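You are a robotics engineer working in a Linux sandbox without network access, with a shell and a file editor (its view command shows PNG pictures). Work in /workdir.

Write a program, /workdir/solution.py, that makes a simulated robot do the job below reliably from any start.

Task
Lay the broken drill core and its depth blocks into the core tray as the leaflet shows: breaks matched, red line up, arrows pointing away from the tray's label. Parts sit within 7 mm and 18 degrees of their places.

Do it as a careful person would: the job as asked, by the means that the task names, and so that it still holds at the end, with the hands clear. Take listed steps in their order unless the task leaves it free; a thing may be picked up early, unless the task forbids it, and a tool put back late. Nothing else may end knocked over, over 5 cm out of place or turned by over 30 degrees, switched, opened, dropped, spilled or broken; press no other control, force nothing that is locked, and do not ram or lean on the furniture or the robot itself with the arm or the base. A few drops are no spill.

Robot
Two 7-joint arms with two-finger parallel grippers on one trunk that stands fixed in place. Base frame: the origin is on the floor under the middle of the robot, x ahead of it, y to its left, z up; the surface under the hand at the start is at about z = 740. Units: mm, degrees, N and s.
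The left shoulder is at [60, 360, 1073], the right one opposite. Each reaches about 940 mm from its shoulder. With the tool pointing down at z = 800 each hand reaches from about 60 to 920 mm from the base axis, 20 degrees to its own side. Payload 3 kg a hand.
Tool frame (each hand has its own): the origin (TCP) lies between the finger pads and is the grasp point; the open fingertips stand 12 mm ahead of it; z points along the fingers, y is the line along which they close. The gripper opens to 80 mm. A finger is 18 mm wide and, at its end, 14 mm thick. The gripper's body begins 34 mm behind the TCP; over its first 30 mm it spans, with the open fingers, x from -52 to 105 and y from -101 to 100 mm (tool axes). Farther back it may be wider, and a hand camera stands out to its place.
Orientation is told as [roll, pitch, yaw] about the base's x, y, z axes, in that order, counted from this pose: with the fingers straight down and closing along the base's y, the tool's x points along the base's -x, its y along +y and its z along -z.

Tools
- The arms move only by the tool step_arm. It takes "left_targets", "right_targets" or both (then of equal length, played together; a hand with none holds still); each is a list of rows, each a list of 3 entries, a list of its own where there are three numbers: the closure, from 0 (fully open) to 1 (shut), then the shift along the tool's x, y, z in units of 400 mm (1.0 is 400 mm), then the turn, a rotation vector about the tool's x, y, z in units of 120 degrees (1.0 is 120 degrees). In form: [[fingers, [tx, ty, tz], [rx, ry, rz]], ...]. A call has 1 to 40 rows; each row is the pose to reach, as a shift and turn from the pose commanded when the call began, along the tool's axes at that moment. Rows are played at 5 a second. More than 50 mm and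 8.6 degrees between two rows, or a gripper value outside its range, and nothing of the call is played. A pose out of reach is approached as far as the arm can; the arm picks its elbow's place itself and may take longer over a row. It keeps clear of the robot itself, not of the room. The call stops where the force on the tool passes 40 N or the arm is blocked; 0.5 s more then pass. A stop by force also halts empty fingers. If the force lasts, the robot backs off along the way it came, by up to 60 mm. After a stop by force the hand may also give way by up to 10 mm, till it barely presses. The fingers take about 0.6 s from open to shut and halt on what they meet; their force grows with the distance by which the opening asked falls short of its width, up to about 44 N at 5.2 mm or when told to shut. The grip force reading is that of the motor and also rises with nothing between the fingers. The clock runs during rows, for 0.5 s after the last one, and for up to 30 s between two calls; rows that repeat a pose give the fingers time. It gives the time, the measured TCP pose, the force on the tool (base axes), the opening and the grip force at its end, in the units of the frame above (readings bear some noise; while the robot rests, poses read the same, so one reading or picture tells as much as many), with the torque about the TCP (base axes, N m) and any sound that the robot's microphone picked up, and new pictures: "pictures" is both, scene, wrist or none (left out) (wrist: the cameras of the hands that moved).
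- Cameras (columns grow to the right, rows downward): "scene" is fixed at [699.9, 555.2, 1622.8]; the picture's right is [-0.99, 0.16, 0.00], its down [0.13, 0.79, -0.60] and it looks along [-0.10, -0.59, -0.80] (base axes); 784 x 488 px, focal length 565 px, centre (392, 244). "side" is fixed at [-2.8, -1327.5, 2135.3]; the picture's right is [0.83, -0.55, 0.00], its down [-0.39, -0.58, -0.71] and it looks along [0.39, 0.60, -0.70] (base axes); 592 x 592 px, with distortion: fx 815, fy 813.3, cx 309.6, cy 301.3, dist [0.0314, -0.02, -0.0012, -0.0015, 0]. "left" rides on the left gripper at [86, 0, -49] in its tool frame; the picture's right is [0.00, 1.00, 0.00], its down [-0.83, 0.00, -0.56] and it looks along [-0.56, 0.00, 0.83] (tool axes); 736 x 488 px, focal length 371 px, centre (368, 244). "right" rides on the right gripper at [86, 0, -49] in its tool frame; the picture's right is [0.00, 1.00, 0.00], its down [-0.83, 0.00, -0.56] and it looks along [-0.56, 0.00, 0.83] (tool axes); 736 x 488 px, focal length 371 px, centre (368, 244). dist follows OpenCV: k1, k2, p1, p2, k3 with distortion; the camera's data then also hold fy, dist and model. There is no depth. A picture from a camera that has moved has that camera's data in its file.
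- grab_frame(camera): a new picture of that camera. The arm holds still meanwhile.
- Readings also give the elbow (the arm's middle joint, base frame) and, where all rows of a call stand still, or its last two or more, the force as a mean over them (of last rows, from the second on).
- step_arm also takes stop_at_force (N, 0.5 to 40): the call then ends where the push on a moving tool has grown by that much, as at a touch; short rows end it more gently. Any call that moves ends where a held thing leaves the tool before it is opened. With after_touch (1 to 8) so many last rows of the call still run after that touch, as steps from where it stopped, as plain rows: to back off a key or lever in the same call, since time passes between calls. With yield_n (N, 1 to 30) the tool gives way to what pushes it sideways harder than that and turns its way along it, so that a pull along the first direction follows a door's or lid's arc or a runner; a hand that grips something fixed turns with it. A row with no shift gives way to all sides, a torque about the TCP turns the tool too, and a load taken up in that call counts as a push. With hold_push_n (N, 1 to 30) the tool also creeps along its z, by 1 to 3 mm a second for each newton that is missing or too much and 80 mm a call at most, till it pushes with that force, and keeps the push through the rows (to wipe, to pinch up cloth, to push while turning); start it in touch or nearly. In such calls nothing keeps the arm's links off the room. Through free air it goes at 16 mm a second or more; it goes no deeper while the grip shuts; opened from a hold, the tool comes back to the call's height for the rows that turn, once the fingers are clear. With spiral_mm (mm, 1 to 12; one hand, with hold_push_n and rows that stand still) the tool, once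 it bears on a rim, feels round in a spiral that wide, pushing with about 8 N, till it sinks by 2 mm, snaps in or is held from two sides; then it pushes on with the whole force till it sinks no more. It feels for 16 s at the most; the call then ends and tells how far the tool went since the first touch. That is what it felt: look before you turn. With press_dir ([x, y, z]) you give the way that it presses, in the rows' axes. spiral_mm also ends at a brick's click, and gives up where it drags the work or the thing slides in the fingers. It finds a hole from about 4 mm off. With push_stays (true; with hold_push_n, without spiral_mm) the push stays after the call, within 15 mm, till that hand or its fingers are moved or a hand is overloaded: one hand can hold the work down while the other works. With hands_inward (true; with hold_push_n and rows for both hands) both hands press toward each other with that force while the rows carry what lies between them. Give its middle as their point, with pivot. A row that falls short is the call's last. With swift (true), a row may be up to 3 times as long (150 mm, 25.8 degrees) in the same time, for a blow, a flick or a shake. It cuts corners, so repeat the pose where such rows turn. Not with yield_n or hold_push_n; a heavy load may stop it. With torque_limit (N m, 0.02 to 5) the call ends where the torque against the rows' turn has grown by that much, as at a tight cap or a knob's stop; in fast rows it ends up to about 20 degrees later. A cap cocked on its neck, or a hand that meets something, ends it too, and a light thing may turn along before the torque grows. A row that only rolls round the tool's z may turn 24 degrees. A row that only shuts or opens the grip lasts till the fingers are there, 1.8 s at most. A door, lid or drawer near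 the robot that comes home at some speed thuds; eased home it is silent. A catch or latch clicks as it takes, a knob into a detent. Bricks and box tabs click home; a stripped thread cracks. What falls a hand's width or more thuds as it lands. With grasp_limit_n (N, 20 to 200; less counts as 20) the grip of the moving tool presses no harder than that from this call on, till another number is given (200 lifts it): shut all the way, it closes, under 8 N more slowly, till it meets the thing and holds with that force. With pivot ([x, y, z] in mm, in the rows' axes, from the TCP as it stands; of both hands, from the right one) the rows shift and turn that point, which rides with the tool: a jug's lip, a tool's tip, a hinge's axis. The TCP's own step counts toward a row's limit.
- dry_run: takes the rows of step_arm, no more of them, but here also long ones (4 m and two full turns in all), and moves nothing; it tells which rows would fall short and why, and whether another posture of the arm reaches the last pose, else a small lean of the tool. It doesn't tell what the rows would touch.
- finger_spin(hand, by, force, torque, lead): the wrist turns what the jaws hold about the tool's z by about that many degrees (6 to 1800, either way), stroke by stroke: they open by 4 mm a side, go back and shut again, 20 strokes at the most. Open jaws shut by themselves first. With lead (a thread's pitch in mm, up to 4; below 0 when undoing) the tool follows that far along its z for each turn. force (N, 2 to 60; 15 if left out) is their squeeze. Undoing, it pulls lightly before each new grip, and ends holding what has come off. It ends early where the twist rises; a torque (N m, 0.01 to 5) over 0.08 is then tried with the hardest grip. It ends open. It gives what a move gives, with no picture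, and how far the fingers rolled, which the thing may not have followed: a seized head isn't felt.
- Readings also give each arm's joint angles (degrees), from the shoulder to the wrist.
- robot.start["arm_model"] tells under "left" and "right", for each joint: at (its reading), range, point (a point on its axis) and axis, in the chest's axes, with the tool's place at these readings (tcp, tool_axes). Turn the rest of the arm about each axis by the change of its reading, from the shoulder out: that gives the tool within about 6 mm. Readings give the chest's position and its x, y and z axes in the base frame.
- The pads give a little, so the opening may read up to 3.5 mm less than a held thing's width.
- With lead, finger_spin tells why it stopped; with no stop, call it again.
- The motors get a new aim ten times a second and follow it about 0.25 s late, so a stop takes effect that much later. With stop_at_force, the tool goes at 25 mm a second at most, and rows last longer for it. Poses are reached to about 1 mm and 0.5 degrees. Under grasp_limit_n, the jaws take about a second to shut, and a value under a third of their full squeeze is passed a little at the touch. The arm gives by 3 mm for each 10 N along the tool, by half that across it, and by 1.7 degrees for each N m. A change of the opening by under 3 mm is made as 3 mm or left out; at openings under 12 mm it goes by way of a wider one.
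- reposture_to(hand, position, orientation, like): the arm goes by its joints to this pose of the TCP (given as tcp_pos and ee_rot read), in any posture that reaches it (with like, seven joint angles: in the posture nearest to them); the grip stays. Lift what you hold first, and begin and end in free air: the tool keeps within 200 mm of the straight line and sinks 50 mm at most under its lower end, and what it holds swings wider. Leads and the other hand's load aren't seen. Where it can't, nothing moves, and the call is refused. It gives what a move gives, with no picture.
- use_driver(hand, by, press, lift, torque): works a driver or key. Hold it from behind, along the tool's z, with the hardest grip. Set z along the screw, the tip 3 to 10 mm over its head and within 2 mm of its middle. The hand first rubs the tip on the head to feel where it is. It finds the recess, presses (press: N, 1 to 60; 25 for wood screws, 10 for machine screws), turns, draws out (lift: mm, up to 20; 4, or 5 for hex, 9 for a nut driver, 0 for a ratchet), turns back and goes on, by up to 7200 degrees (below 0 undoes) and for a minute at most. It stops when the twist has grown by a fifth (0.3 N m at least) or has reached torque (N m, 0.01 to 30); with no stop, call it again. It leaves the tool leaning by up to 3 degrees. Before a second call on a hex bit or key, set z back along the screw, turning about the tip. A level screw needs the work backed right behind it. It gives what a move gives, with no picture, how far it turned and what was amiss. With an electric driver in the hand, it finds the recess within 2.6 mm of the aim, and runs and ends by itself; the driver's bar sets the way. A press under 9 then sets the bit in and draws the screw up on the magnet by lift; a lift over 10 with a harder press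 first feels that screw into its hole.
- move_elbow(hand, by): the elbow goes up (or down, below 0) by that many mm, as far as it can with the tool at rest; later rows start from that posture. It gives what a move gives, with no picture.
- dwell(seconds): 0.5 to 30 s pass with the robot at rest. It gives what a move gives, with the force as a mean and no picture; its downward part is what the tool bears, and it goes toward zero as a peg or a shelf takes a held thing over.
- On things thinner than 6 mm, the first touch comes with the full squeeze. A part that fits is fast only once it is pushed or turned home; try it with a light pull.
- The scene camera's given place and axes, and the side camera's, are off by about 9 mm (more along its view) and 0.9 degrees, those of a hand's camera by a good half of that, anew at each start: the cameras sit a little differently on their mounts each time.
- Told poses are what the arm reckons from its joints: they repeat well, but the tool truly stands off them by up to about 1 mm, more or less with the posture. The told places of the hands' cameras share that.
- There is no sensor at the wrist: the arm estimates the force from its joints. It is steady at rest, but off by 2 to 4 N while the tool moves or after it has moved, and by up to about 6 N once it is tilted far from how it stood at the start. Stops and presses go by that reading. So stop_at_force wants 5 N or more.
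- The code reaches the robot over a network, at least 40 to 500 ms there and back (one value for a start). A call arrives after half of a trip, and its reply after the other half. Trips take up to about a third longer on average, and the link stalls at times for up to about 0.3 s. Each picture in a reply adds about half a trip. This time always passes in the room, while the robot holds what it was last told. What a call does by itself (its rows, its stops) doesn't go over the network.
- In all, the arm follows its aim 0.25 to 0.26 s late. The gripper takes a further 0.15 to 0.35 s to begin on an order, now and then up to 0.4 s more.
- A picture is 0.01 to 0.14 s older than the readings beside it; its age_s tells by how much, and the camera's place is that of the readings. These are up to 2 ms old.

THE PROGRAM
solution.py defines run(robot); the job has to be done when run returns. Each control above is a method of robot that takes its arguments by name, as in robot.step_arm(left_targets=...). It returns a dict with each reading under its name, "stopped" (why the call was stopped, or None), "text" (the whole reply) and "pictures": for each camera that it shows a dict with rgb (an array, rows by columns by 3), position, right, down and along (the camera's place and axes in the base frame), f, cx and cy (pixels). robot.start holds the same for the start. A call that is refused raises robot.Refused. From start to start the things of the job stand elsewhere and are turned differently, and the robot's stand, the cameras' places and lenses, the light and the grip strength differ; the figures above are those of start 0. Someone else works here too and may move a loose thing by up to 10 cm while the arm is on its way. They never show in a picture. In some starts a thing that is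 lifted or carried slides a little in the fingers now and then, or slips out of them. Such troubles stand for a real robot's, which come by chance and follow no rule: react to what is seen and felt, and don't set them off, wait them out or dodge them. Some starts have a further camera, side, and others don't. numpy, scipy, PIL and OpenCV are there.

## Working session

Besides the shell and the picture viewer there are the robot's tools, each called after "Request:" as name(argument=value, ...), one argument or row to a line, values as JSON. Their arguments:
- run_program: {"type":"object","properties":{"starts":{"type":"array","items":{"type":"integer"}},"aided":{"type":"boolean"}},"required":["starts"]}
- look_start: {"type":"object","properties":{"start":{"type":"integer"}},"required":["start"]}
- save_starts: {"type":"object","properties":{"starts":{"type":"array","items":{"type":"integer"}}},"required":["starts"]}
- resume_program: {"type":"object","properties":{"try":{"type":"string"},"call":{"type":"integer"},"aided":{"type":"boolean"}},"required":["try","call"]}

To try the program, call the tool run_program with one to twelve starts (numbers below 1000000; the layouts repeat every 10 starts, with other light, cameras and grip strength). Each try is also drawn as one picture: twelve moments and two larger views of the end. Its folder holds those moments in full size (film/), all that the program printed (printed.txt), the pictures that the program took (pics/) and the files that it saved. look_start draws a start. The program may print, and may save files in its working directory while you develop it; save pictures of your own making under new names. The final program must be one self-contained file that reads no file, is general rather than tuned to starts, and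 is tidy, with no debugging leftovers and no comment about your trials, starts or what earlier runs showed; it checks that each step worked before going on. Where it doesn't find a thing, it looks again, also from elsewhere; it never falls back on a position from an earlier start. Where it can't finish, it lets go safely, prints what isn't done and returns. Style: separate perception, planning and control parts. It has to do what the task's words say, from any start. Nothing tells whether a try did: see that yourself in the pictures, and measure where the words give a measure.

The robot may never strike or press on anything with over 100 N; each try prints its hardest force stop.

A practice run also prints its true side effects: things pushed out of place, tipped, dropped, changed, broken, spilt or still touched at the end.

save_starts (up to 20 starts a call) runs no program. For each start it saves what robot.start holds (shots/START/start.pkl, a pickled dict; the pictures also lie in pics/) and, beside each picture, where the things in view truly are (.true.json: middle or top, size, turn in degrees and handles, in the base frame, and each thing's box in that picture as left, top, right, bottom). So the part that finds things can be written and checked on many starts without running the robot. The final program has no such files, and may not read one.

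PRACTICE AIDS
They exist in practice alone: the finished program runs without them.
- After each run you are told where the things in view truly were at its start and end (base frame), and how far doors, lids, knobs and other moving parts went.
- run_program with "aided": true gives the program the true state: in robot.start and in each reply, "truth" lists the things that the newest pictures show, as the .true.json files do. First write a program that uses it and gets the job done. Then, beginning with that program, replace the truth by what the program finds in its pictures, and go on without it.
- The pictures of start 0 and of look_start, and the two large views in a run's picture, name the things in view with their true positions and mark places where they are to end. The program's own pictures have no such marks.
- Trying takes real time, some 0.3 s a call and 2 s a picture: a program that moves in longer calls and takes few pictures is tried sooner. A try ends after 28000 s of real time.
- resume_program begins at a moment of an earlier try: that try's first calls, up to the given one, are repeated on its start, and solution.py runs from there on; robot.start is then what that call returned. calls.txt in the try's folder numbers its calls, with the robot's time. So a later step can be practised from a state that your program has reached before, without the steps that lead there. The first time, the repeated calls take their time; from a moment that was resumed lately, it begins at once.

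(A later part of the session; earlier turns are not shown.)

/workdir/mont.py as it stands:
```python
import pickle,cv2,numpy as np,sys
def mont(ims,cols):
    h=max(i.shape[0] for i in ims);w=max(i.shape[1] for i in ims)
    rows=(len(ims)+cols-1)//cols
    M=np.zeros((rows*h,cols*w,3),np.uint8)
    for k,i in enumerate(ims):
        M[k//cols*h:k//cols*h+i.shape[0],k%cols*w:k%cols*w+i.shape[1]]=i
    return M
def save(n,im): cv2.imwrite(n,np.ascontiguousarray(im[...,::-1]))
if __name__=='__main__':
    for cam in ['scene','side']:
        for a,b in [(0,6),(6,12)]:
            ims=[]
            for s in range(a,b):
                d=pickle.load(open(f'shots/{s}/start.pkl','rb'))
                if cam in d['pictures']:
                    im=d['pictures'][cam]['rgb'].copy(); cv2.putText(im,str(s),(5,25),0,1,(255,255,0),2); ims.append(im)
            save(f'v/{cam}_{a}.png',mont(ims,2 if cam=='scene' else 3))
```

```bash
cd /workdir && cat src/d_scene.py
```

```text
class Scene:
    """What is known of the table and of the things on it."""
    DOUBTFUL, FAIR, SURE, BEYOND_DOUBT, LIKELIER = 0.22, 0.35, 0.5, 0.8, 1.12

    def __init__(self):
        self.parts = [Part(name, shape, pose((x, y, TRAY_FLOOR - shape.low[2])))
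                      for y, row in LEAFLET for name, x, shape in row]
        self.tray, self.racks = Thing(TRAY), []
        self.height = TABLE_HEIGHT
        self.bare = np.zeros(GROUND.shape[:2], bool)
        self.leaflet, self.clutter = None, cKDTree(np.empty((0, 3)))

    def boards(self):
        return [] if self.tray.pose is None else [self.tray, Thing(LABEL, self.tray.pose)] + self.racks

    def known_parts(self, without=None):
        return [part for part in self.parts if part.pose is not None and part is not without]

    def things(self, without=None):
        return self.boards() + self.known_parts(without)

    def solids(self, without=None):
        return self.things(without) + ([self.leaflet] if self.leaflet else [])

    def places(self, part):
        return [self.tray.pose @ part.place @ turn for turn in part.shape.symmetries]

    def misfit(self, part, frame=None):
        """How far a part is, or would be at some pose, off its place, in mm and in degrees."""
        frame = part.pose if frame is None else frame
        if frame is None:
            return np.inf, np.inf
        steps = inverse(np.array(self.places(part))) @ frame
        return norm(steps[0, :3, 3]), norm(turn_of(steps)).min()

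    def find_tray(self, pictures):
        """Finds the tray roughly, and its label's end by the colour."""
        label = grid(np.arange(-182, -164, 3), np.arange(-60, 61, 10), [5]).reshape(-1, 3)
        pale = [picture.share("pale") for picture in pictures]
        self.tray.pose = max(next(board_guesses(pictures, TRAY, self.height), [])[::2], default=None,
                             key=lambda guess: seen_share(pictures, pale, apply(guess, label)).mean())
        return self.tray.pose is not None

    def calibrate(self, pictures, cameras):
        """Fits the tray's pose and the cameras' mounts together, from other guesses too if need be."""
        for shift in (0 * Z, -7 * Z, 7 * Z, 8 * X, -8 * X):
            found = fit(pictures, TRAY, moved(self.tray.pose, shift), reaches=(16, 12, 8, 5, 3, 2, 1, 1),
                        slack=(20, 20, 4, 0.05, 0.05, 5), cameras=cameras)
            if found.score > 0.7:
                self.tray.pose, self.height = found.pose, found.pose[2, 3]
                return True
            for picture in pictures:
                picture.camera.mount = pose()
                picture.locate()
        return False

    def fit_board(self, pictures, shape, guess):
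        views = sorted(pictures, key=lambda picture: -picture.shows(apply(guess, shape.corners)).sum())[:4]
        return fit(views, shape, guess, self.known_parts(), (7, 5, 3, 2, 1.5), (10, 10, 0.3, 0.05, 0.05, 4))

    def check_tray(self, picture):
        """Measures the tray anew from close by, and tells whether it is still there."""
        found = fit([picture], TRAY, self.tray.pose, self.known_parts(), (4, 2, 1, 1), (0.5, 2, 0.1, 0.02, 0.02, 0.3))
        if found.score > self.FAIR:
            self.tray.pose = moved(found.pose, (self.height - found.pose[2, 3]) * Z)
        return found.score > self.FAIR or found.count < 30

    def find_racks(self, pictures):
        fits = [max((self.fit_board(pictures, RACK, guess) for guess in guesses[:2]), key=score_of)
                for guesses in board_guesses(pictures, RACK, self.height)]
        self.racks = [Thing(RACK, found.pose) for found in fits if found.score > 0.25]

    def find_clutter(self, pairs, pictures):
        """Maps all else that stands up from the table, as a cloud of points."""
        known = [apply(thing.pose, thing.shape.corners) for thing in self.solids()]
        cloud = np.concatenate([stereo_points(*pair, known) for pair in pairs])
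        cloud = cloud[(cloud[:, 2] > self.height + 25) & ~vacant(pictures, cloud)]
        for thing in self.solids():
            cloud = cloud[thing.distance(cloud, 30) > 25]
        cloud = cloud[cKDTree(cloud).query_ball_point(cloud, 10, return_length=True) >= 10]
        self.clutter = cKDTree(np.unique((cloud / 4).round() * 4, axis=0))

    def note_bare_table(self, picture):
        points = GROUND + self.height * Z
        steep = unit(picture.eye - points)[..., 2] > 0.5
        self.bare |= steep & (sample(picture.open * picture.share("table"), picture.project(points)) > 0.7)

    def over_table(self, frame):
        rows, columns = np.abs(GROUND[:, 0, 0] - frame[0, 3]) < 22, np.abs(GROUND[0, :, 1] - frame[1, 3]) < 22
        foot = np.array([[*frame[:2, 3], self.height]])
        return self.bare[rows][:, columns].any() or any(board.distance(foot, 60)[0] < 60 for board in self.boards())

    def floor_under(self, frame):
        """How high above the table the channels lie at a place; 0 off the tray and the racks."""
        return max((TRAY_FLOOR if board is self.tray else RACK_FLOOR for board in [self.tray] + self.racks
                    if (np.abs(local(board.pose, frame[:3, 3]))[:2] < board.shape.high[:2]).all()), default=0.0)

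    def plausible(self, pictures, part, frame):
        """Whether a pose puts a part on the table, in no other thing's room and nowhere seen to be empty."""
        body = apply(frame, 0.6 * part.shape.skin)
        return (self.over_table(frame) and 0 < body[:, 2].min() - self.height < 60
                and all(thing.distance(body, 1).min() > 0 for thing in self.solids(part))
                and all(seen_through(picture, part.shape, frame) < 0.3 for picture in pictures))

    def fit_lying(self, views, part, frame):
        """Fits a part near a pose, given that it lies level on the table or in a channel."""
        rest, rolls = part.shape.rests_near(frame)[0], isinstance(part.shape, Core)
        yaw, _, roll = angles_of(frame @ inverse(rest))
        level = pose(frame[:3, 3], yaw, 0, roll * rolls) @ moved(rest, -rest[:3, 3])
        ray, rise = views[0].eye - level[:3, 3], self.height + self.floor_under(frame) + rest[2, 3] - level[2, 3]
        found = fit_part(views, part.shape, moved(level, rise * ray / ray[2]), self.things(part), reaches=(3, 1.5, 1),
                         slack=(8, 8, 0.05, 15 if rolls else 0.2, 0.2, 15), axes=pose(yaw=yaw))
        return found._replace(score=found.score * self.LIKELIER)

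    def best_fit(self, pictures, views, part, guesses):
        """The best plausible fit of a part to some of the pictures, from any of some rough poses."""
        def weighed(found):
            blind = all(unit(local(found.pose, view.eye))[2] < 0.2 for view in views) and isinstance(part.shape, Core)
            return found._replace(score=found.score / self.LIKELIER ** blind)

        fits = [fit_part(views, part.shape, guess, self.things(part)) for guess in guesses]
        fits += [self.fit_lying(views, part, found.pose) for found in fits if found.score > 0.1]
        return max((weighed(found) for found in fits if self.plausible(pictures, part, found.pose)),
                   key=score_of, default=NO_FIT)

    def sighting(self, pictures, part, spot):
        """The best fit of a part to the patch of colour at a spot."""
        spot = np.r_[spot[:2], self.height + 20]
        views = best_views(pictures, part.shape, spot)
        return self.best_fit(pictures, views, part, rough_poses(views, part.shape, spot))

    def find_parts(self, pictures):
        """Looks for all parts that have no known pose. Doubtful sightings are kept as clues."""
        missing = [part for part in self.parts if part.pose is None and not part.held]
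        sightings = [(self.sighting(pictures, part, spot), part) for part in missing
                     for spot in spots_like(pictures, part.shape, self.height) if self.over_table(pose(spot))]
        for found, part in sorted(sightings, key=lambda pair: -pair[0].score):
            if part.pose is None and found.score > self.DOUBTFUL and self.plausible([], part, found.pose):
                if found.score > self.SURE:
                    part.pose = found.pose
                    self.clutter = cKDTree(self.clutter.data[part.distance(self.clutter.data, 30) > 25])
                elif not any(alike(clue, found.pose, 30, 180) for clue in part.clues):
                    part.clues.append(found.pose)

    def measure(self, picture, part):
        """Fits a part anew near its known pose, or notes that it isn't there."""
        views = [picture]
        found = max(self.fit_lying(views, part, part.pose), self.best_fit(views, views, part, [part.pose]), key=score_of)
        if found.score < self.BEYOND_DOUBT:
            found = max(found, self.sighting(views, part, part.pose[:3, 3]), key=score_of)
        if found.score > self.FAIR:
            frames = found.pose @ np.array(part.shape.symmetries)
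            part.pose = frames[norm(turn_of(inverse(part.pose) @ frames)).argmin()]
        else:
            part.lose()

    def review(self, picture, sought=()):
        """Takes in a new picture: measures the sought parts anew, and notes which others have left or turned up."""
        self.note_bare_table(picture)
        for part in self.known_parts():
            if part not in sought and seen_through(picture, part.shape, part.pose) > 0.4:
                part.lose()
        for part in sought:
            self.measure(picture, part)
        self.find_parts([picture])

    def measure_grasp(self, picture, part, tool, grasp):
        """The tool's pose in the frame of the part that it holds, as the picture shows it."""
        slack = (4, 0.4, 4, 6 if isinstance(part.shape, Core) else 1, 8, 1)
        best = Fit(tool @ inverse(grasp), self.FAIR, 0)
        for x, z, pitch in [(0, 0, 0)] + list(itertools.product((0, -10, 10), (4,), (0, -15, 15))):
            guess = tool @ pose((x, 0, z), 0, pitch) @ inverse(grasp)
            best = max(best, fit([picture], part.shape, guess, slack=slack, axes=tool), key=score_of)
            if best.score > 0.7:
                break
        return inverse(best.pose) @ tool
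```

```bash
cd /workdir && cat src/e_plan.py
```

```text
# ======================================================================================
# Planning
# ======================================================================================

Grasps = namedtuple("Grasps", "tools openings costs")
Move = namedtuple("Move", "cost part side grasp opening end lift", defaults=[None] * 6)
NO_MOVE = Move(np.inf)
HOVER, SPARE_OPENING = 55.0, 8.0


def arm_joints(side, tools):
    """Where the wrist and the raised elbow are for these tool poses, and the way from the tool's axis to the wrist."""
    axes, shoulder = tools[:, :3, 2], SHOULDERS[side]
    behind, elbows = tools[:, :3, 3] - WRIST_BEHIND * axes, shoulder
    for _ in range(2):
        aside = unit(np.cross(axes, np.cross(elbows - behind, axes)))
        wrists = behind + WRIST_ASIDE * aside
        span, outward = norm(wrists - shoulder)[:, None], unit(wrists - shoulder)
        along = (span ** 2 + UPPER_ARM ** 2 - FOREARM ** 2) / (2 * span)
        up = np.sqrt(np.maximum(UPPER_ARM ** 2 - along ** 2, 0)) * unit(Z - outward * outward[:, 2:])
        elbows = shoulder + along * outward + up
    return wrists, elbows, aside


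def posture_costs(side, tools):
    """How awkward these tool poses are for the arm; infinite where it can't take them."""
    wrists, elbows, aside = arm_joints(side, tools)
    slack = UPPER_ARM + FOREARM - norm(wrists - SHOULDERS[side])
    twist = np.degrees(np.arctan2((aside * tools[:, :3, 1]).sum(axis=1), (aside * tools[:, :3, 0]).sum(axis=1)))
    twist = np.abs(wrapped(twist + 45 * SIDES[side]))
    bend, tilt = (np.degrees(np.arccos(np.clip((tools[:, :3, 2] * way).sum(axis=1), -1, 1)))
                  for way in (unit(elbows - wrists), -Z))
    costs = (tilt / 25) ** 2 + np.maximum((25 - slack) / 12, 0) ** 2 + np.maximum((twist - 130) / 15, 0) ** 2
    return np.where((slack > 6) & (twist < 158) & (bend > 25) & (tilt < 56), costs, np.inf)


def split(side, tool):
    """A tool pose as position, lean and yaw, with the yaw counted within the range of the arm's last joint."""
    up = -tool[:3, 2]
    lean = unit(np.cross(Z, up)) * np.degrees(np.arccos(np.clip(up[2], -1, 1)))
    yaw = angles_of(moved(tool, turn=-lean) @ FINGERS_DOWN)[0]
    outward = tool[:3, 3] - SHOULDERS[side]
    middle = np.degrees(np.arctan2(outward[1], outward[0])) - 45 * SIDES[side]
    return np.r_[tool[:3, 3], lean[:2], middle + wrapped(yaw - middle)]


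def path_through(side, tools, stride=30.0):
    """Tool poses in short steps from the first of the given ones through the others."""
    path = [tools[0]]
    for start, end in itertools.pairwise(split(side, tool) for tool in tools):
        count = int(np.ceil(max(norm((end - start)[:3]) / stride, norm((end - start)[3:]) / 7.0)))
        path += [moved(tool_pose(step[:3], step[5]), turn=np.r_[step[3:5], 0])
                 for step in np.linspace(start, end, count + 1)[1:]]


def above(tools, height):
    """Tool poses drawn upward in the plane of the pads, so that open fingers slip past what is between them."""
    closing = tools[..., :3, 1]
    return moved(tools, height * unit(Z - closing * closing[..., 2:]))


def pad_depth(pitch):
    """How far a pad reaches below the TCP when the tool is pitched."""
    return PAD_AHEAD * np.cos(np.radians(pitch)) + PAD_HALF_WIDTH * abs(np.sin(np.radians(pitch)))


def grasps_from(holds):
    """Each hold is a frame on the part, how far the pads reach past it, the tool's pitch, the opening and a cost."""
    tools = [frame @ pose((0, 0, pad_depth(pitch) - bite), 0, pitch) @ tool_pose((0, 0, 0), flip)
             for frame, bite, pitch, _, _ in holds for flip in (0, 180)]
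    return Grasps(np.array(tools), *np.repeat([hold[3:] for hold in holds], 2, axis=0).T)


def some_of(grasps, chosen):
    return Grasps(*(values[chosen] for values in grasps))


@functools.cache
def square_grasps(shape):
    """The tool's poses in a part's frame in which the pads lie flat on the part."""
    if isinstance(shape, Core):
        return grasps_from([
            (pose((x, 0, 0), roll=roll), bite, pitch, 2 * Core.RADIUS + SPARE_OPENING, cost + (x / 11) ** 2)
            for x in (0, -12, 12, -24, 24) if abs(x) < shape.length / 2 - 12
            for roll in np.arange(-180, 180, 4.5) for pitch in range(-50, 51, 10)
            for bite, cost in ((9.0, 0.0), (4.8, 0.4), (2.8, 1.5 + abs(pitch) / 10))])
    return grasps_from([
        (pose(yaw=yaw, pitch=quarter), bite, pitch, 2 * half_width + SPARE_OPENING, cost)
        for yaw, half_width in ((0, shape.high[1]), (90, shape.high[0])) for quarter in range(0, 360, 90)
        for pitch in range(-45, 46, 15) for bite, cost in ((6.0, 0.0), (-1.0, 0.4), (-8.5, 1.5))
        if quarter == 0 or bite > 0])


@functools.cache
def skew_grasps(shape):
    """Grasps aslant across a core or by its ends. They only serve to bring it out of an awkward spot."""
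    grasps = grasps_from([(pose(roll=roll) @ pose(yaw=skew, roll=lean), 9.0, pitch, WIDE_OPEN, cost + abs(lean) / 10)
                          for skew, cost in ((90, 0), (20, 1), (-20, 1), (35, 2), (-35, 2)) for lean in (-8, 0, 8)
                          for roll in range(-180, 180, Core.FACET) for pitch in range(-50, 51, 10)])
    return some_of(grasps, shape.distance(apply(grasps.tools, HAND.fingers(WIDE_OPEN)), 4).min(axis=1) > 3)


def tilt_of(frame):
    return np.degrees(np.arccos(np.clip(frame[2, 2], -1, 1)))


class Planner:
    """Chooses moves and paths that keep the hand clear of all that the scene holds."""
    REGRASP, CLUTTER_RADIUS = 12.0, 10.0

    def __init__(self, scene):
        self.scene = scene
        self.mishaps = {side: [] for side in SIDES}

    def room(self, points, without=None, limit=16.0):
        """For each row of points, their least distance from the table and from all that is on it."""
        columns = np.ascontiguousarray(np.moveaxis(points, -1, 0))
        lows, highs = columns.min(axis=2).T - limit, columns.max(axis=2).T + limit
        room = np.minimum(lows[:, 2] - self.scene.height, 0) + limit
        for thing in self.scene.solids(without):
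            corners = apply(thing.pose, thing.shape.corners)
            near = ((lows < corners.max(axis=0)) & (highs > corners.min(axis=0))).all(axis=1)
            if near.any():
                room[near] = np.minimum(room[near], thing.distance(points[near], limit).min(axis=1))
        near = self.scene.clutter.query((lows + highs) / 2, distance_upper_bound=400)[0] < norm(highs - lows) / 2
        distances = self.scene.clutter.query(points[near], distance_upper_bound=limit + self.CLUTTER_RADIUS)[0]
        room[near] = np.minimum(room[near], distances.min(axis=1) - self.CLUTTER_RADIUS)
        return room

    def finger_room(self, tools, openings, without=None, hand=HAND):
        return self.room(apply(tools, hand.fingers(openings)), without)

    def arm_room(self, side, tools, without=None, hand=HAND):
        """The room around the hand's body, the wrist and the forearm."""
        wrists, elbows, aside = arm_joints(side, tools)
        across, forearm = np.cross(tools[:, :3, 2], aside), unit(elbows - wrists)
        balls = [tools[:, :3, 3] - behind * tools[:, :3, 2] for behind in (140, 190, 240)]
        balls += [wrists + 50 * sign * across + back * forearm for sign in (-1, 0, 1) for back in (0, 70, 140)]
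        return np.minimum(self.room(apply(tools, hand.body), without), self.room(np.stack(balls, 1), without, 71) - 55)

    def reach_costs(self, side, tools):
        """The cost of gripping or letting go at these tool poses, were there room all round."""
        costs = np.full(len(tools), np.inf)
        upright = (tools[:, 2, 2] < -0.55) & (np.abs(tools[:, 2, 1]) < 0.4)
        costs[upright] = posture_costs(side, tools[upright])
        return costs + sum(5 * alike(tools, mishap, 15, 12) for mishap in self.mishaps[side])

    def room_costs(self, side, part, tools, openings, most_lift, hand=HAND):
        """The cost of tight room at these tool poses, and how far each has to be raised to clear the fingers."""
        lifts, costs = np.zeros(len(tools)), np.full(len(tools), np.inf)
        fingers = self.finger_room(tools, openings, part, hand)
        while (tight := (fingers < 0.8) & (lifts + 1.0 - fingers <= most_lift)).any():
            lifts[tight] += 1.0 - fingers[tight]
            fingers[tight] = self.finger_room(moved(tools[tight], lifts[tight, None] * Z), openings[tight], part, hand)
        clear = fingers >= 0.8
        if clear.any():
            tools = moved(tools[clear], lifts[clear, None] * Z)
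            approach = np.concatenate([above(tools, height) for height in (0, HOVER / 2, HOVER)])
            body = self.arm_room(side, approach, part, hand).reshape(3, -1).min(axis=0)
            costs[clear] = np.where(body > 2, 5 * np.exp(-body / 3) + (lifts[clear] / 2.5) ** 2, np.inf)
        return costs, lifts

    def best_move(self, part, start, ends, bound=np.inf, grasps=None, sides=SIDES):
        """The best way to take a part in a single hold from a pose to any of some (pose, extra cost) pairs.

        The cheapest grasps are checked first with the hand's corners, and then with its whole skin.
        """
        grasps, best = grasps or square_grasps(part.shape), Move(bound)
        options = {}
        for side in sides:
            costs = grasps.costs + self.reach_costs(side, start @ grasps.tools)
            options[side] = some_of(grasps._replace(costs=costs), costs < bound)
        for (end, extra), side in itertools.product(ends, sides):
            tools, openings, floor = some_of(options[side], options[side].costs + extra < best.cost)
            picks, puts = start @ tools, end @ tools
            floor = floor + extra + self.reach_costs(side, puts)
            costs, lifts, checks = floor.copy(), np.zeros(len(floor)), np.zeros(len(floor), int)
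            while costs.min(initial=np.inf) < best.cost:
                first = costs.argmin()
                if checks[first] == 2:
                    best = Move(costs[first], part, side, tools[first], openings[first], end, lifts[first])
                    break
                hand, count = ((HAND_CORNERS, 100), (HAND, 6))[checks[first]]
                due = np.flatnonzero((checks == checks[first]) & (costs < best.cost))
                due = due[np.argsort(costs[due])[:count]]
                checks[due] += 1
                costs[due] = floor[due] + self.room_costs(side, part, picks[due], openings[due], 0, hand)[0]
                due = due[costs[due] < best.cost]
                more, lifts[due] = self.room_costs(side, part, puts[due], openings[due], 6, hand)
                costs[due] += more
        return best if best.side else NO_MOVE

    def goals(self, part, rolls=(0, -4.5, 4.5)):
        """The poses in which a part may be let go at its place; a core rights itself from a slight roll."""
        return [(place @ pose(roll=roll), (roll / 2.5) ** 2) for place in self.scene.places(part)
                for roll in (rolls if isinstance(part.shape, Core) else [0])]

    def free_spots(self, part):
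        """Places on the bare table with much room around them, near the robot's middle."""
        points = GROUND + self.scene.height * Z
        bare = self.scene.bare.copy()
        for thing in self.scene.solids():
            bare[thing.distance(points + 10 * Z, 8) < 6] = thing is part and not self.scene.floor_under(part.pose)
        space = ndimage.distance_transform_edt(ndimage.binary_closing(bare)) * CELL
        farthest = np.max([norm((points - shoulder)[..., :2]) for shoulder in SHOULDERS.values()], axis=0)
        worth = (space > 30) * (np.minimum(space, 70) - np.maximum(farthest - 760, 0) / 8)
        return [points[cell] for cell in itertools.islice(peaks_of(worth, 0, 50), 8)]

    def rests(self, part, attitudes, in_tray=True):
        """Free poses, each with a cost, in which a part can be set down to be taken anew; the cheapest first."""
        rests = [(pose(spot, yaw) @ rest, 2 + 0.3 * rank + 1.5 * abs(np.sin(np.radians(yaw))) + tilt_of(rest) / 2)
                 for rank, spot in enumerate(self.free_spots(part)) for rest in attitudes for yaw in range(0, 360, 45)]
        if in_tray and min(map(tilt_of, attitudes)) < 1:
            rests += [(self.scene.tray.pose @ pose((x, y, part.place[2, 3]), yaw), 0.0)
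                      for x in range(-90, 91, 45) for y in (-TRAY_PITCH, 0) if y < part.place[1, 3] for yaw in (0, 180)]
        skins = apply(np.reshape([rest for rest, _ in rests], (-1, 4, 4)), part.shape.skin)
        free = self.room(skins + 2 * Z, part) > 0.5
        for other in self.scene.known_parts(part):
            free &= other.distance(skins, 20).min(axis=1) > 18
        return sorted(itertools.compress(rests, free), key=lambda pair: pair[1])

    def move_on(self, part):
        """The move that takes a part to its place, or else to a rest from which that is easier."""
        goals = self.goals(part)
        best, found = self.best_move(part, part.pose, goals), 0
        if best.cost < self.REGRASP + 4:
            return best
        attitudes = [rest for rest in part.shape.rests_near(part.pose) if tilt_of(rest) < tilt_of(part.pose) + 9]
        for rest, extra in self.rests(part, attitudes):
            bound = best.cost - self.REGRASP
            if bound <= extra or found == 5:
                break
            move = self.best_move(part, part.pose, [(rest, extra)], bound)
            if move.side:
                own, *others = part.shape.rests_near(rest)
                righter = [(rest @ inverse(own) @ other, self.REGRASP + tilt_of(other) / 3)
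                           for other in others if tilt_of(other) < tilt_of(rest) - 9]
                onward = self.best_move(part, rest, goals + righter, bound - move.cost)
                if onward.side:
                    best, found = move._replace(cost=move.cost + onward.cost + self.REGRASP), found + 1
        return best

    def move_aside(self, part):
        """A move that takes a part, as it lies, to a free spot of the table."""
        rests = [(rest, extra) for rest, extra in self.rests(part, part.shape.rests_near(part.pose)[:1], False)
                 if norm((rest - part.pose)[:2, 3]) > 100]
        for grasps in [square_grasps] + [skew_grasps] * isinstance(part.shape, Core):
            if self.can_take(part, grasps(part.shape)):
                return self.best_move(part, part.pose, rests, grasps=grasps(part.shape))
        return NO_MOVE

    def can_take(self, part, grasps=None):
        return bool(self.best_move(part, part.pose, [(part.pose, 0.0)], 30, grasps).side)

    def next_move(self, part):
        """The next move toward laying a part. It may be that of another part, which is in the way."""
        def loose_within(frame, distance):
            gaps = {other: other.distance(apply(frame, part.shape.skin), distance).min()
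                    for other in self.scene.known_parts(part) if self.scene.misfit(other)[0] > 12}
            return sorted((other for other in gaps if gaps[other] < distance), key=gaps.get)

        moves = itertools.chain(map(self.move_aside, loose_within(self.scene.places(part)[0], 15)),
                                map(self.move_on if self.can_take(part) else self.move_aside, [part]),
                                map(self.move_aside, loose_within(part.pose, 90)))
        return next((move for move in moves if move.side), NO_MOVE)

    def refined(self, move):
        """Much the same move, fitted to the pose that its part is now known to have."""
        grasps = (skew_grasps if move.opening == WIDE_OPEN else square_grasps)(move.part.shape)
        ends = self.goals(move.part) if self.scene.misfit(move.part, move.end)[0] < 1 else [(move.end, 0.0)]
        return self.best_move(move.part, move.part.pose, ends, move.cost + 8,
                              some_of(grasps, alike(grasps.tools, move.grasp, 15, 20)), [move.side])

    def release(self, move, ends):
        """The move, its part already held, led to the best of some (pose, extra cost) pairs."""
        if not ends:
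            return NO_MOVE
        tools = np.array([end for end, _ in ends]) @ move.grasp
        costs, lifts = self.room_costs(move.side, move.part, tools, np.full(len(ends), move.opening), 8)
        costs += self.reach_costs(move.side, tools).clip(max=60) + [extra for _, extra in ends]
        best = costs.argmin()
        return move._replace(cost=costs[best], end=ends[best][0], lift=lifts[best]) if costs[best] < np.inf else NO_MOVE

    def entry(self, part, end):
        """The shift along the tray at which a part comes down clear of its neighbours."""
        shifts = np.arange(-10, 24, 0.5)[:, None] * self.scene.tray.pose[:3, 0]
        slices = np.concatenate([part.shape.corners * (share, 1, 1) for share in np.linspace(0, 1, 15)])
        room = self.room(apply(end, slices) + 8 * Z + shifts[:, None], part, 3.5)
        return shifts[np.argmax(room - 0.02 * norm(shifts))]

    def view_of(self, point, distance):
        """The arm and the tool pose that best show a point from above; None for both where there is none."""
        aim = CAMERA_PLACE + distance * CAMERA_AIM
        yaws, pitches = grid((0, -35, 35), (15, 0, -15, -30)).reshape(-1, 2).T
        tools = np.array([tool_pose(point, yaw, pitch) @ pose(-aim) for yaw, pitch in zip(yaws, pitches)])
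        best = np.inf, None, None
        for side in SIDES:
            clear = np.minimum(self.arm_room(side, tools), self.finger_room(tools, WIDE_OPEN)) > 15
            costs = posture_costs(side, tools) + np.abs(yaws) / 50 - pitches / 12 - SIDES[side] * point[1] / 200
            if clear.any() and costs[clear].min() < best[0]:
                best = costs[clear].min(), side, tools[clear][costs[clear].argmin()]
        return best[1:]

    def route(self, side, start, goal, opening, load=None):
        """A clear path between two tool poses, or None. load is a held part's points in the tool's frame."""
        def drawn_in(tool, pull):
            return moved(tool, rise * Z + pull * unit((SHOULDERS[side] - tool[:3, 3]) * [1, 1, 0]))

        best, least = None, np.inf
        for rise, first, last in sorted(itertools.product((0, 25, 70, 150), *[(0, 60, 160, 260)] * 2), key=sum):
            cost = (2 * rise + first + last) / 30
            if cost < least:
                path = path_through(side, [start, drawn_in(start, first), drawn_in(goal, last), goal])
                cost += 20 * np.isinf(posture_costs(side, path[1:-1])).sum()
                cost += 0 if load is None else sum(not self.scene.over_table(tool) for tool in path)
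            if cost < least:
                room = np.minimum(self.arm_room(side, path, hand=ROUGH_HAND), self.finger_room(path, opening, hand=ROUGH_HAND))
                room = room if load is None else np.minimum(room, self.room(apply(path, load)))
                cost += np.sum(((14 - room[1:-1]).clip(0) / 5) ** 4)
                if cost < least and room.min() > min(1.5, room[0] - 1):
                    best, least = path, cost
        return best
```

```bash
cd /workdir && cat src/f_control.py src/debug.py; cat dev.py; cat t14.py
```

```text
# ======================================================================================
# Control
# ======================================================================================

class Arm:
    """One arm with its gripper and its camera."""
    ROWS_A_CALL, GUARD_FORCE = 22, 10.0

    def __init__(self, robot, side):
        self.robot, self.side, self.camera = robot, side, Camera()
        self.home = tool_pose((340, 430 * SIDES[side], 1060))
        self.opening = WIDE_OPEN
        self.read(robot.start)

    def read(self, reply):
        roll, pitch, yaw = reply[f"{self.side}_ee_rot"]
        self.pose = pose(reply[f"{self.side}_tcp_pos"], yaw, pitch, roll) @ FINGERS_DOWN
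        self.gap = reply[f"{self.side}_finger_gap"]

    @property
    def holding(self):
        return self.opening == 0 and self.gap > 10

    def follow(self, path, **options):
        """Plays tool poses row by row, and tells whether the tool came to the last one."""
        for tools in np.array_split(path, np.ceil(len(path) / self.ROWS_A_CALL)):
            steps = inverse(self.pose) @ tools[[*range(len(tools)), -1]]
            rows = [[float(1 - self.opening / WIDE_OPEN), (step[:3, 3] / 400).tolist(), (turn_of(step) / 120).tolist()]
                    for step in steps]
            self.read(self.robot.step_arm(**{f"{self.side}_targets": rows}, **options))
            if not alike(self.pose, tools[-1], 3, 1.5):
                return False
        return True

    def move(self, *tools):
        return self.follow(path_through(self.side, [self.pose, *tools]))

    def feel(self, *tools):
        """Like move, but slowly, and only until the tool meets something."""
        return self.follow(path_through(self.side, [self.pose, *tools], 4.5), stop_at_force=self.GUARD_FORCE)

    def grip(self, opening):
        self.opening = opening
        self.follow(np.array([self.pose] * 2))

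    def look(self):
        reply = self.robot.grab_frame(camera=self.side)
        boxes = apply(self.pose, HAND_CORNERS.fingers(self.gap)).reshape(2, -1, 8, 3)
        covers = [np.concatenate(pair) for finger in boxes for pair in itertools.pairwise(finger)]
        return Picture(reply["pictures"][self.side], self.camera, covers)


class Job:
    """Lays the parts in the leaflet's order."""
    TRIES, GOOD_FIT, PASSABLE_FIT = 12, (4.0, 10.0), (6.0, 15.0)

    def __init__(self, robot):
        self.arms = {side: Arm(robot, side) for side in SIDES}
        self.scene = Scene()
        self.planner = Planner(self.scene)

    def run(self):
        if not any(self.survey(shift) for shift in (0 * X, -40 * X + 60 * Y, -60 * Y - 60 * Z)):
            return
        for part in self.scene.parts:
            self.search(part)
        for _ in range(3):
            for part in self.undone():
                self.lay(part)
            self.inspect()
            if not self.undone():
                return

    def undone(self):
        return [part for part in self.scene.parts if not self.sits(part, self.PASSABLE_FIT)]

    def sits(self, part, limits):
        return np.less(self.scene.misfit(part), limits).all()

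    def survey(self, shift):
        """Looks the table over from high up and from close by, and maps all that is on it."""
        scene, cameras = self.scene, [arm.camera for arm in self.arms.values()]
        self.arms["right"].move(self.arms["right"].home)
        high = self.tour({side: [tool_pose(shift + (440, y + aside, 1230), 0, -14) for y in ys for aside in (35, -35)]
                          for side, ys in (("left", [300]), ("right", [-150, -560]))})
        for camera in cameras:
            camera.table_colour = usual_table_colour([view for view in high if view.camera is camera], scene.height)
        if not scene.find_tray(high):
            return False
        low = self.tour({side: self.close_views(side) for side in SIDES})
        if not scene.calibrate(low, cameras):
            return False
        for picture in high + low:
            picture.locate()
            scene.note_bare_table(picture)
        scene.leaflet = find_leaflet(high[::2] + low, scene.tray.pose)
        scene.find_racks(high[::2] + low)
        scene.find_parts(high[::2] + low)
        scene.find_clutter(zip(high[::2], high[1::2]), high + low)
        return True

    def tour(self, views):
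        """Pictures from poses high enough to need no planning, one arm after the other."""
        pictures = []
        for side, tools in views.items():
            arm = self.arms[side]
            for tool in tools:
                arm.move(tool)
                pictures.append(arm.look())
            arm.move(arm.home)
        return pictures

    def close_views(self, side):
        """Poses that show an end of the tray from several sides, and then the table beside it."""
        views = [(-85, 130, 160, 85, 0), (-55, 130, 160, 0, -15), (-105, 130, 160, 0, 12), (-85, 150, 160, -85, 0),
                 (0, 320, 220, 0, -6), (-170, 250, 260, 0, 5), (-170, 440, 260, 0, 5)]
        return [tool_pose(self.scene.tray.pose[:3, 3] + (x, y * SIDES[side], z), yaw * SIDES[side], pitch)
                for x, y, z, yaw, pitch in views]

    def travel(self, arm, goal, load=None):
        """Brings a hand to a pose by a clear path, with the other arm out of the way."""
        for other in self.arms.values():
            if other is not arm and not alike(other.pose, other.home, 30, 10):
                self.go(other, other.home)
        return self.go(arm, goal, load)

    def go(self, arm, goal, load=None):
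        path = self.planner.route(arm.side, arm.pose, goal, max(arm.opening, arm.gap), load)
        return path is not None and arm.follow(path)

    def look_at(self, point, distance):
        """A picture of a point, or None where no hand gets there."""
        side, tool = self.planner.view_of(point, distance)
        return self.arms[side].look() if side and self.travel(self.arms[side], tool) else None

    def search(self, part):
        """Looks for a part: closely wherever there is a clue, and then all over the table."""
        scene = self.scene
        spots = [scene.tray.pose[:3, 3] + (x, y, 0) for x, y in
                 ((-130, -440), (-130, -150), (-130, 150), (-130, 440), (0, 0), (110, -350), (110, 380))]
        spots.sort(key=lambda spot: min((norm(spot - clue[:3, 3]) for clue in part.clues), default=0))
        followed = 0
        while part.pose is None and spots:
            if followed < min(len(part.clues), 5):
                picture = self.look_at(np.r_[part.clues[followed][:2, 3], scene.height + 20], 210)
                followed += 1
            else:
                picture = self.look_at(spots.pop(0), 330)
            if picture:
                scene.review(picture)
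        return part.pose is not None

    def lay(self, part):
        """Moves a part until it is seen to sit at its place, or no way is left."""
        stuck = False
        for _ in range(self.TRIES):
            if part.pose is None and not self.search(part) or self.sits(part, self.GOOD_FIT):
                return
            move = self.planner.next_move(part)
            if move.side:
                move = self.approach(move)
                if move.side and self.pick(move):
                    self.put(move)
            elif stuck or not (picture := self.look_at(part.pose[:3, 3], 210)):
                return
            else:
                self.scene.review(picture, [part])
                stuck = True

    def approach(self, move):
        """Takes a close look at a part from above its grasp, and gives the move as it should then be made."""
        arm, part, expected = self.arms[move.side], move.part, move.part.pose
        arm.opening = move.opening
        if not self.travel(arm, above(expected @ move.grasp, HOVER)):
            self.planner.mishaps[arm.side].append(expected @ move.grasp)
            return NO_MOVE
        self.scene.review(arm.look(), [part])
        if part.pose is None or not alike(part.pose, expected, 12, 15):
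            return NO_MOVE
        return self.planner.refined(move)

    def pick(self, move):
        arm, part, tool = self.arms[move.side], move.part, move.part.pose @ move.grasp
        if arm.feel(above(tool, HOVER - 10), tool):
            arm.grip(0)
            if not arm.holding or move.opening < WIDE_OPEN and abs(arm.gap + SPARE_OPENING - move.opening) > 4:
                arm.grip(move.opening)
        part.held = arm.holding
        if part.held:
            part.lose()
        else:
            self.planner.mishaps[arm.side].append(tool)
        arm.move(above(arm.pose, HOVER + tool[2, 3] - arm.pose[2, 3]))
        return self.still_held(arm, part)

    def still_held(self, arm, part):
        if part.held:
            part.held, part.clues = arm.holding, [arm.pose]
            if not part.held:
                arm.opening = WIDE_OPEN / 2
        return part.held

    def put(self, move):
        """Carries the held part to the move's end and lets it go there, or else at some free spot."""
        arm, part = self.arms[move.side], move.part
        to_place = self.scene.misfit(part, move.end)[0] < 1
        for attempt in range(5):
            hover = above(move.end @ move.grasp, HOVER)
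            arrived = self.travel(arm, hover, apply(inverse(move.grasp), part.shape.skin))
            picture = arm.look()
            if not self.still_held(arm, part):
                return
            if move.opening < WIDE_OPEN:
                move = move._replace(grasp=self.scene.measure_grasp(picture, part, arm.pose, move.grasp))
            picture.cover(apply(arm.pose @ inverse(move.grasp), 1.1 * part.shape.corners))
            self.scene.check_tray(picture)
            self.scene.review(picture)
            ends = self.planner.goals(part, np.arange(-6, 6.1, 1.5)) if to_place else [(move.end, 0.0)]
            ready = self.planner.release(move, [pair for pair in ends if alike(pair[0], move.end, 15, 30)])
            if arrived and ready.side and self.lower(arm, ready):
                return self.let_go(arm, ready)
            if not self.still_held(arm, part):
                return
            self.planner.mishaps[arm.side].append(move.end @ move.grasp)
            if attempt or not ready.side:
                spare = self.planner.release(move, self.planner.rests(part, part.shape.rests_near(move.end), False))
                if spare.side:
                    move, to_place = spare, False
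        self.touch_down(arm)
        return self.let_go(arm, move)

    def lower(self, arm, move):
        """Brings the held part down clear of its neighbours, and then up against them."""
        tool = moved(move.end @ move.grasp, max(move.lift, 0.5) * Z)
        entry = moved(tool, self.planner.entry(move.part, move.end) + 2 * Z)
        arm.feel(above(entry, HOVER - 10), entry, moved(tool, 2 * Z), tool)
        if alike(arm.pose, tool, 4, 3) or alike(arm.pose, entry, 3, 3):
            return True
        arm.move(above(arm.pose, HOVER + tool[2, 3] - arm.pose[2, 3]))
        return False

    def touch_down(self, arm):
        arm.feel(moved(arm.pose, (self.scene.height + PAD_AHEAD - arm.pose[2, 3]) * Z))

    def let_go(self, arm, move):
        """Opens the hand, draws it back and looks how the part has come to lie."""
        move.part.pose, move.part.held = arm.pose @ inverse(move.grasp), False
        arm.grip(move.opening)
        arm.move(above(arm.pose, 15), above(arm.pose, HOVER))
        self.scene.review(arm.look(), [move.part])

    def inspect(self):
        """Measures all parts in the tray once more from above."""
        for x in (85, -85):
            if picture := self.look_at(apply(self.scene.tray.pose, (x, 0, 20)), 230):
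                self.scene.check_tray(picture)
                self.scene.review(picture, [part for part in self.scene.parts
                                            if part.place[0, 3] * x > 0 and self.scene.misfit(part)[0] < 20])

    def finish(self):
        """Sets down whatever is still held, takes the hands clear and tells what isn't done."""
        for part in self.undone():
            print(f"Not done: the {part.name} is not at its place in the tray.")
        for arm in self.arms.values():
            if arm.holding:
                self.touch_down(arm)
                arm.grip(min(arm.gap + SPARE_OPENING, WIDE_OPEN))
                arm.move(above(arm.pose, HOVER))
            if not alike(arm.pose, arm.home, 30, 10):
                self.go(arm, arm.home)


def run(robot):
    job = Job(robot)
    try:
        job.run()
    except robot.Refused as refusal:
        print(f"The robot refused a move: {refusal}")
    finally:
        job.finish()


import pickle,time,traceback,copy
np.set_printoptions(precision=1,suppress=True,linewidth=200)
_LOG=open('log.txt','w');_S=dict(clock=0,n=0,job=None,truth={},looks=[],t0=time.time())
def log(*a): print('%3d %5.0f'%(_S['n'],_S['clock']),*a,file=_LOG,flush=True)
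def _d(T): return 'None' if T is None else '%s%s'%(T[:3,3],angles_of(T))
def _t(T): return '%s yaw %.0f tilt %.0f lean %.0f'%(T[:3,3],angles_of(T@FINGERS_DOWN)[0],np.degrees(np.arccos(-T[2,2].clip(-1,1))),np.degrees(np.arcsin(T[2,1])))
def _snap(S): return dict(tray=S.tray.pose,racks=[r.pose for r in S.racks],parts=[p.pose for p in S.parts],held=[p.held for p in S.parts])
class _Robot:
    def __init__(s,r): s.r,s.start,s.Refused=r,r.start,r.Refused
    def __getattr__(s,name):
        def call(**k):
            o=getattr(s.r,name)(**k);_S['n']+=1;_S['clock']=o.get('clock',_S['clock']);_S['last']=o
            if o.get('truth'): _S['truth']={t['name']:t for t in (o['truth']['things'] if isinstance(o['truth'],dict) else o['truth'])}
            extra=[l for l in o['text'].split('\n') if l and not l.startswith(('clock','left_','right_','chest','left joints','right joints','taken','stops so far','stopped'))]
            if extra or o['stopped']: log('   !',str(o['stopped'])[:90],str(extra)[:200])
            if _S['n']==620: raise RuntimeError('dev cap on calls')
            return o
        return call
def _wrap(cls,name,after=None,before=None):
    f=getattr(cls,name)
    def g(self,*a,**k):
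        b=before(self,*a) if before else None
        t=time.time();r=f(self,*a,**k);_S['dt']=time.time()-t;_S['b']=b
        if after: after(self,r,*a)
        return r
    setattr(cls,name,g)
def _err(part,T):
    t=_S['truth'].get(part.name)
    if t is None or T is None: return ''
    c=apply(T,(part.shape.low+part.shape.high)/2)
    return 'ERR %s %.0f'%(c-t['centre'],wrapped(2*(angles_of(T)[0]-t['yaw']))/2)+(' tilt %s'%t['tilt'] if t.get('tilt') else '')
def _look(a,p):
    o=_S['last'];sh={k:v for k,v in o['pictures'][a.side].items() if k!='rgb'}
    _S['looks'].append(dict(n=_S['n'],side=a.side,tool=a.pose,gap=a.gap,shot=sh,covers=list(p.covers),scene=_snap(_S['job'].scene),truth=_S['truth']))
_wrap(Arm,'look',_look)
_wrap(Arm,'follow',lambda a,r,path:r or log('   short',a.side,_t(a.pose),'aim',_t(path[-1])))
_wrap(Arm,'grip',lambda a,r,o:log('   grip',a.side[0],round(o),'gap',a.gap,_t(a.pose),'F',np.array(_S['last'][a.side+'_wrist_force'])))
def _survey(j,r,*a):
    S=j.scene;log('survey',r,_d(S.tray.pose),len(S.racks),'racks, leaflet',S.leaflet and (inverse(S.tray.pose)@S.leaflet.pose)[:3,3],'missing',[p.name for p in S.parts if p.pose is None],'%.0fs'%_S['dt'])
    if r: _S['survey']=dict(_snap(S),bare=S.bare.copy(),obst=S.clutter.data,leaflet=S.leaflet and (S.leaflet.shape.prisms[0].ends,S.leaflet.pose))
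_wrap(Job,'survey',_survey)
_wrap(Job,'lay',before=lambda j,p:log('LAY',p.name,_d(p.pose)))
_wrap(Job,'search',lambda j,r,p:log('  SEARCHED',p.name,r))
_wrap(Job,'inspect',before=lambda j:log('INSPECT'))
def _move(tag):
    def f(pl,m,*a):
        if not m.side: return log(' ',tag,'NO MOVE')
        if tag=='plan' or m.cost>8: log(' ',tag,m.part.name,m.side,'%.1f'%m.cost,'open %.0f lift %.1f'%(m.opening,m.lift),'GOAL' if pl.scene.misfit(m.part,m.end)[0]<1 else 'REST '+_d(m.end),'%.1fs'%_S['dt'])
    return f
for _n,_g in(('next_move','plan'),('refined','refined'),('release','release')): _wrap(Planner,_n,_move(_g))
_wrap(Planner,'route',lambda p,r,*a:(r is None or _S['dt']>2) and log('  route',r is not None,'%.1fs'%_S['dt'],_t(a[1]),'->',_t(a[2])))
def _measure(S,r,pic,p):
    near=S.misfit(p)[0]<25
    log('   measure',p.name,('PLACE '+_d(min((inverse(q)@p.pose for q in S.places(p)),key=lambda T:norm(turn_of(T))))) if near else _d(p.pose),_err(p,p.pose),'scores',np.array(_S['scores'])*10)
_wrap(Scene,'measure',_measure,lambda *a:_S.update(scores=[]))
for _n in('fit_lying','best_fit'): _wrap(Scene,_n,lambda S,r,*a:_S.setdefault('scores',[]).append(r.score))
_wrap(Scene,'measure_grasp',lambda S,r,pic,p,tool,g:log('   hold',_d(g@inverse(r)),_err(p,tool@inverse(r))))
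_wrap(Scene,'check_tray',lambda S,r,pic:log('   tray',r,_d(S.tray.pose)))
def _review(S,r,*a):
    for p,T in zip(S.parts,_S['rb']):
        if (T is None)!=(p.pose is None): log('   LOST' if p.pose is None else '   FOUND',p.name,_d(p.pose),_err(p,p.pose))
_wrap(Scene,'review',_review,lambda S,*a:_S.update(rb=[p.pose for p in S.parts]))
_wrap(Job,'__init__',lambda j,r,*a:_S.update(job=j))
_run=run
def run(robot):
    try: _run(_Robot(robot))
    except Exception: log(traceback.format_exc());raise
    finally:
        j=_S['job'];log('END real %.0fs'%(time.time()-_S['t0']))
        pickle.dump(dict(looks=_S['looks'],survey=_S.get('survey'),end=_snap(j.scene),cams={s:a.camera.__dict__ for s,a in j.arms.items()}),open('state.pkl','wb'))
import os
os.environ['OMP_NUM_THREADS']='1';os.environ['OPENBLAS_NUM_THREADS']='1'
import glob,pickle,re,time,sys
from mont import mont,save
for f in sorted(glob.glob('/workdir/src/[a-z]_*.py')): exec(compile(open(f).read(),f,'exec'))
np.set_printoptions(precision=2,suppress=True,linewidth=170)
TR={0:(715,-259),1:(765,-59),2:(715,-109),3:(765,-159),4:(715,-109),5:(715,-259),6:(715,-159),7:(715,-159),8:(715,-59),9:(715,-59)}
def toolof(o,side):
    r,p,y=o[side+'_ee_rot'];return pose(o[side+'_tcp_pos'],y,p,r)@np.diag([-1.,1,-1,1])
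def fingers(gap):
    out=[]
    for s in(1,-1):
        out.append(np.array([(x,s*(gap/2+y),z) for x in(-9.5,9.5) for y,z in((0,12.5),(14,12.5),(0,-7),(16,-7))]))
        out.append(np.array([(x,s*(gap/2+y),z) for x in(-11,11) for y,z in((9,-6),(17,-6),(14,-34),(28,-30))]))
    return out
def picof(o,cams,side=None):
    side=side or o['side'];T=toolof(o,side)
    return Picture(o['pictures'][side],cams[side],[apply(T,c) for c in fingers(o[side+'_finger_gap'])])
def draw(p,items,im=None,others=(),g=1.3,s=1):
    if im is None: im=cv2.resize(np.clip(p.rgb*g,0,255).astype(np.uint8),None,fx=s,fy=s,interpolation=cv2.INTER_CUBIC)
    for sh,T in items:
        e=find_edges(p,sh,T,[o for o in others if o.pose is not T],3)
        if e is None: continue
        for a,w in zip(p.project(apply(T,e.points)),e.weights):
            u,v=((a+.5)*s-.5).round().astype(int);im[max(v,0):v+min(s,2),max(u,0):u+min(s,2)]=(0,255,0) if w>.5 else (255,0,255)
    return im
def load(f):
    d=pickle.load(open(f,'rb'));l,r,T=pickle.load(open(f.replace('out.pkl','cal.pkl'),'rb'))
    cams={k:Camera() for k in('left','right')};cams['left'].__dict__.update(l);cams['right'].__dict__.update(r)
    P=[picof(o,cams) for o in d['out'] if o['tag']!='finger']
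    return P,T,TRUTH(int(re.search(r'start(\d+)',f)[1])),cams
def TRUTH(s):
    import json
    T={}
    for st in (s%10,s%10+10):
        for f in sorted(glob.glob(f'/workdir/shots/{st}/pics/*.true.json')):
            for t in json.load(open(f))['things']: T.setdefault(t['name'],t)
    return T
SETS=[f.replace('cal.pkl','out.pkl') for f in sorted(glob.glob('/workdir/runs/00[56]_*/cal.pkl'))]
SH={n:s for _,r in LEAFLET for n,_,s in r}
class Run:
    def __init__(s,name):
        s.dir=glob.glob(f'/workdir/runs/{name}*')[0] if '/' not in name else name
        s.d=pickle.load(open(s.dir+'/state.pkl','rb'));s.looks=s.d['looks'];s.start=int(re.search(r'start(\d+)',s.dir)[1])
        s.files=[f for f in sorted(glob.glob(s.dir+'/pics/*.png'),key=lambda f:int(os.path.basename(f).split('_')[0])) if '/000_' not in f]
        s.cams={k:Camera() for k in SIDES}
        for k in SIDES: s.cams[k].__dict__.update(s.d['cams'][k])
    def idx(s,n): return [l['n'] for l in s.looks].index(n)
    def pic(s,i):
        l=s.looks[i];return Picture(dict(l['shot'],rgb=np.ascontiguousarray(cv2.imread(s.files[i])[...,::-1])),s.cams[l['side']],list(l['covers']))
    def scene(s,i=None):
        v=s.d['survey'];d=v if i is None else s.looks[i]['scene']
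        S=Scene();S.tray.pose=d['tray'];S.height=v['tray'][2,3];S.racks=[Thing(RACK,r) for r in d['racks']];S.bare=v['bare'].copy();S.clutter=cKDTree(v['obst'])
        if v['leaflet']: S.leaflet=Thing(leaflet_stand(v['leaflet'][0]),v['leaflet'][1])
        for p,T,h in zip(S.parts,d['parts'],d['held']):p.pose=T;p.held=h
        return S
def part_of(S,name): return [p for p in S.parts if p.name.startswith(name)][0]
def mapim(S):
    O=S.clutter.data;pts=O[np.argsort(O[:,2])];im=cv2.resize(np.dstack([S.bare*70]*3).astype(np.uint8),None,fx=2,fy=2,interpolation=0)
    for t in S.solids(): cv2.polylines(im,[cv2.convexHull(((apply(t.pose,t.shape.corners)[:,1::-1]-[-1000,380])/2).astype(np.int32))],True,(255,255,255))
    col=cv2.applyColorMap(np.clip((pts[:,2]-720)*.8,0,255).astype(np.uint8),cv2.COLORMAP_TURBO)[:,0,::-1]
    for q,k in zip(((pts[:,:2]-[380,-1000])/2).astype(int),col):
        if q.min()>=0: im[q[0]:q[0]+2,q[1]:q[1]+2]=k
    return im
from dev import *
def report(S,V,tr):
    rec=[];f=S.sighting
    def g(pics,part,spot): r=f(pics,part,spot);rec.append((part,r));return r
    S.sighting=g;t=time.time();S.find_parts(V);out=[];fp=[]
    for p in S.parts:
        t_=tr[p.name];sh=p.shape;G=pose(t_['centre'],t_['yaw'])@pose(-(sh.low+sh.high)/2)
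        out.append(max([r.score for q,r in rec if q is p and r.pose is not None and norm((r.pose-G)[:3,3])<6]+[0]))
        fp+=[(p.name[:10],round(r.score,2),r.pose[:2,3].round()) for q,r in rec if q is p and r.score>.22 and norm((r.pose-G)[:3,3])>15 and S.plausible([],p,r.pose)]
        if p.pose is None: print('   MISSING',p.name,len(p.clues));continue
        e=local(G,p.pose[:3,3]);a=wrapped(angles_of(p.pose)-angles_of(G))
        if 'block' in p.name: a[0]=wrapped(2*a[0])/2
        if norm(e)>3 or norm(a)>5: print('   ',p.name,e,a)
    print(' scores',np.sort(out)[:6],'false',fp,'%.0fs'%(time.time()-t))
for a in sys.argv[1:]:
    if len(a)==1:
        P,T,tr,cams=load(SETS[int(a)]);V=P[:10:2]+P[10:]
        for c in cams.values(): c.table_colour=usual_table_colour([p for p in P[:10] if p.camera is c],740)
        import t11;S=t11.scene_of(int(re.search(r'start(\d+)',SETS[int(a)])[1])%10)
    else:
        R=Run(a);S=R.scene();V=[R.pic(i) for i in [0,2,4,*range(6,20)]];tr=TRUTH(R.start)
    for p in S.parts:p.pose=None
    print(a);report(S,V,tr)
```

```bash
cd /workdir && (timeout 500 python t14.py 0 1 2 > o0.txt 2>&1 &  timeout 500 python t14.py 3 4 5 6 > o1.txt 2>&1; wait); cat o0.txt o1.txt
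```

```text
0
    green depth block [-4.96  9.85  0.4 ] [ 27.82  -0.   180.  ]
 scores [0.65 0.66 0.72 0.76 0.8  0.82] false [('yellow dep', np.float64(0.3), array([ 828., -966.]))] 36s
1
 scores [0.6  0.63 0.7  0.75 0.76 0.78] false [] 33s
2
    long basalt piece [-0.19 -0.18  0.73] [ 0.23  0.02 23.39]
 scores [0.64 0.72 0.76 0.8  0.84 0.85] false [('short basa', np.float64(0.28), array([478., -43.]))] 32s
3
 scores [0.54 0.64 0.69 0.78 0.78 0.81] false [] 35s
4
 scores [0.71 0.72 0.74 0.76 0.8  0.84] false [] 34s
5
 scores [0.68 0.71 0.75 0.8  0.82 0.84] false [] 33s
6
    green depth block [ 0.28 -4.68  3.43] [-0.51 -0.36 97.31]
    long basalt piece [-0.36 -1.29  0.83] [ 0.41  0.01 87.51]
 scores [0.72 0.73 0.76 0.77 0.79 0.79] false [('short basa', np.float64(0.25), array([ 947., -761.]))] 30s
```

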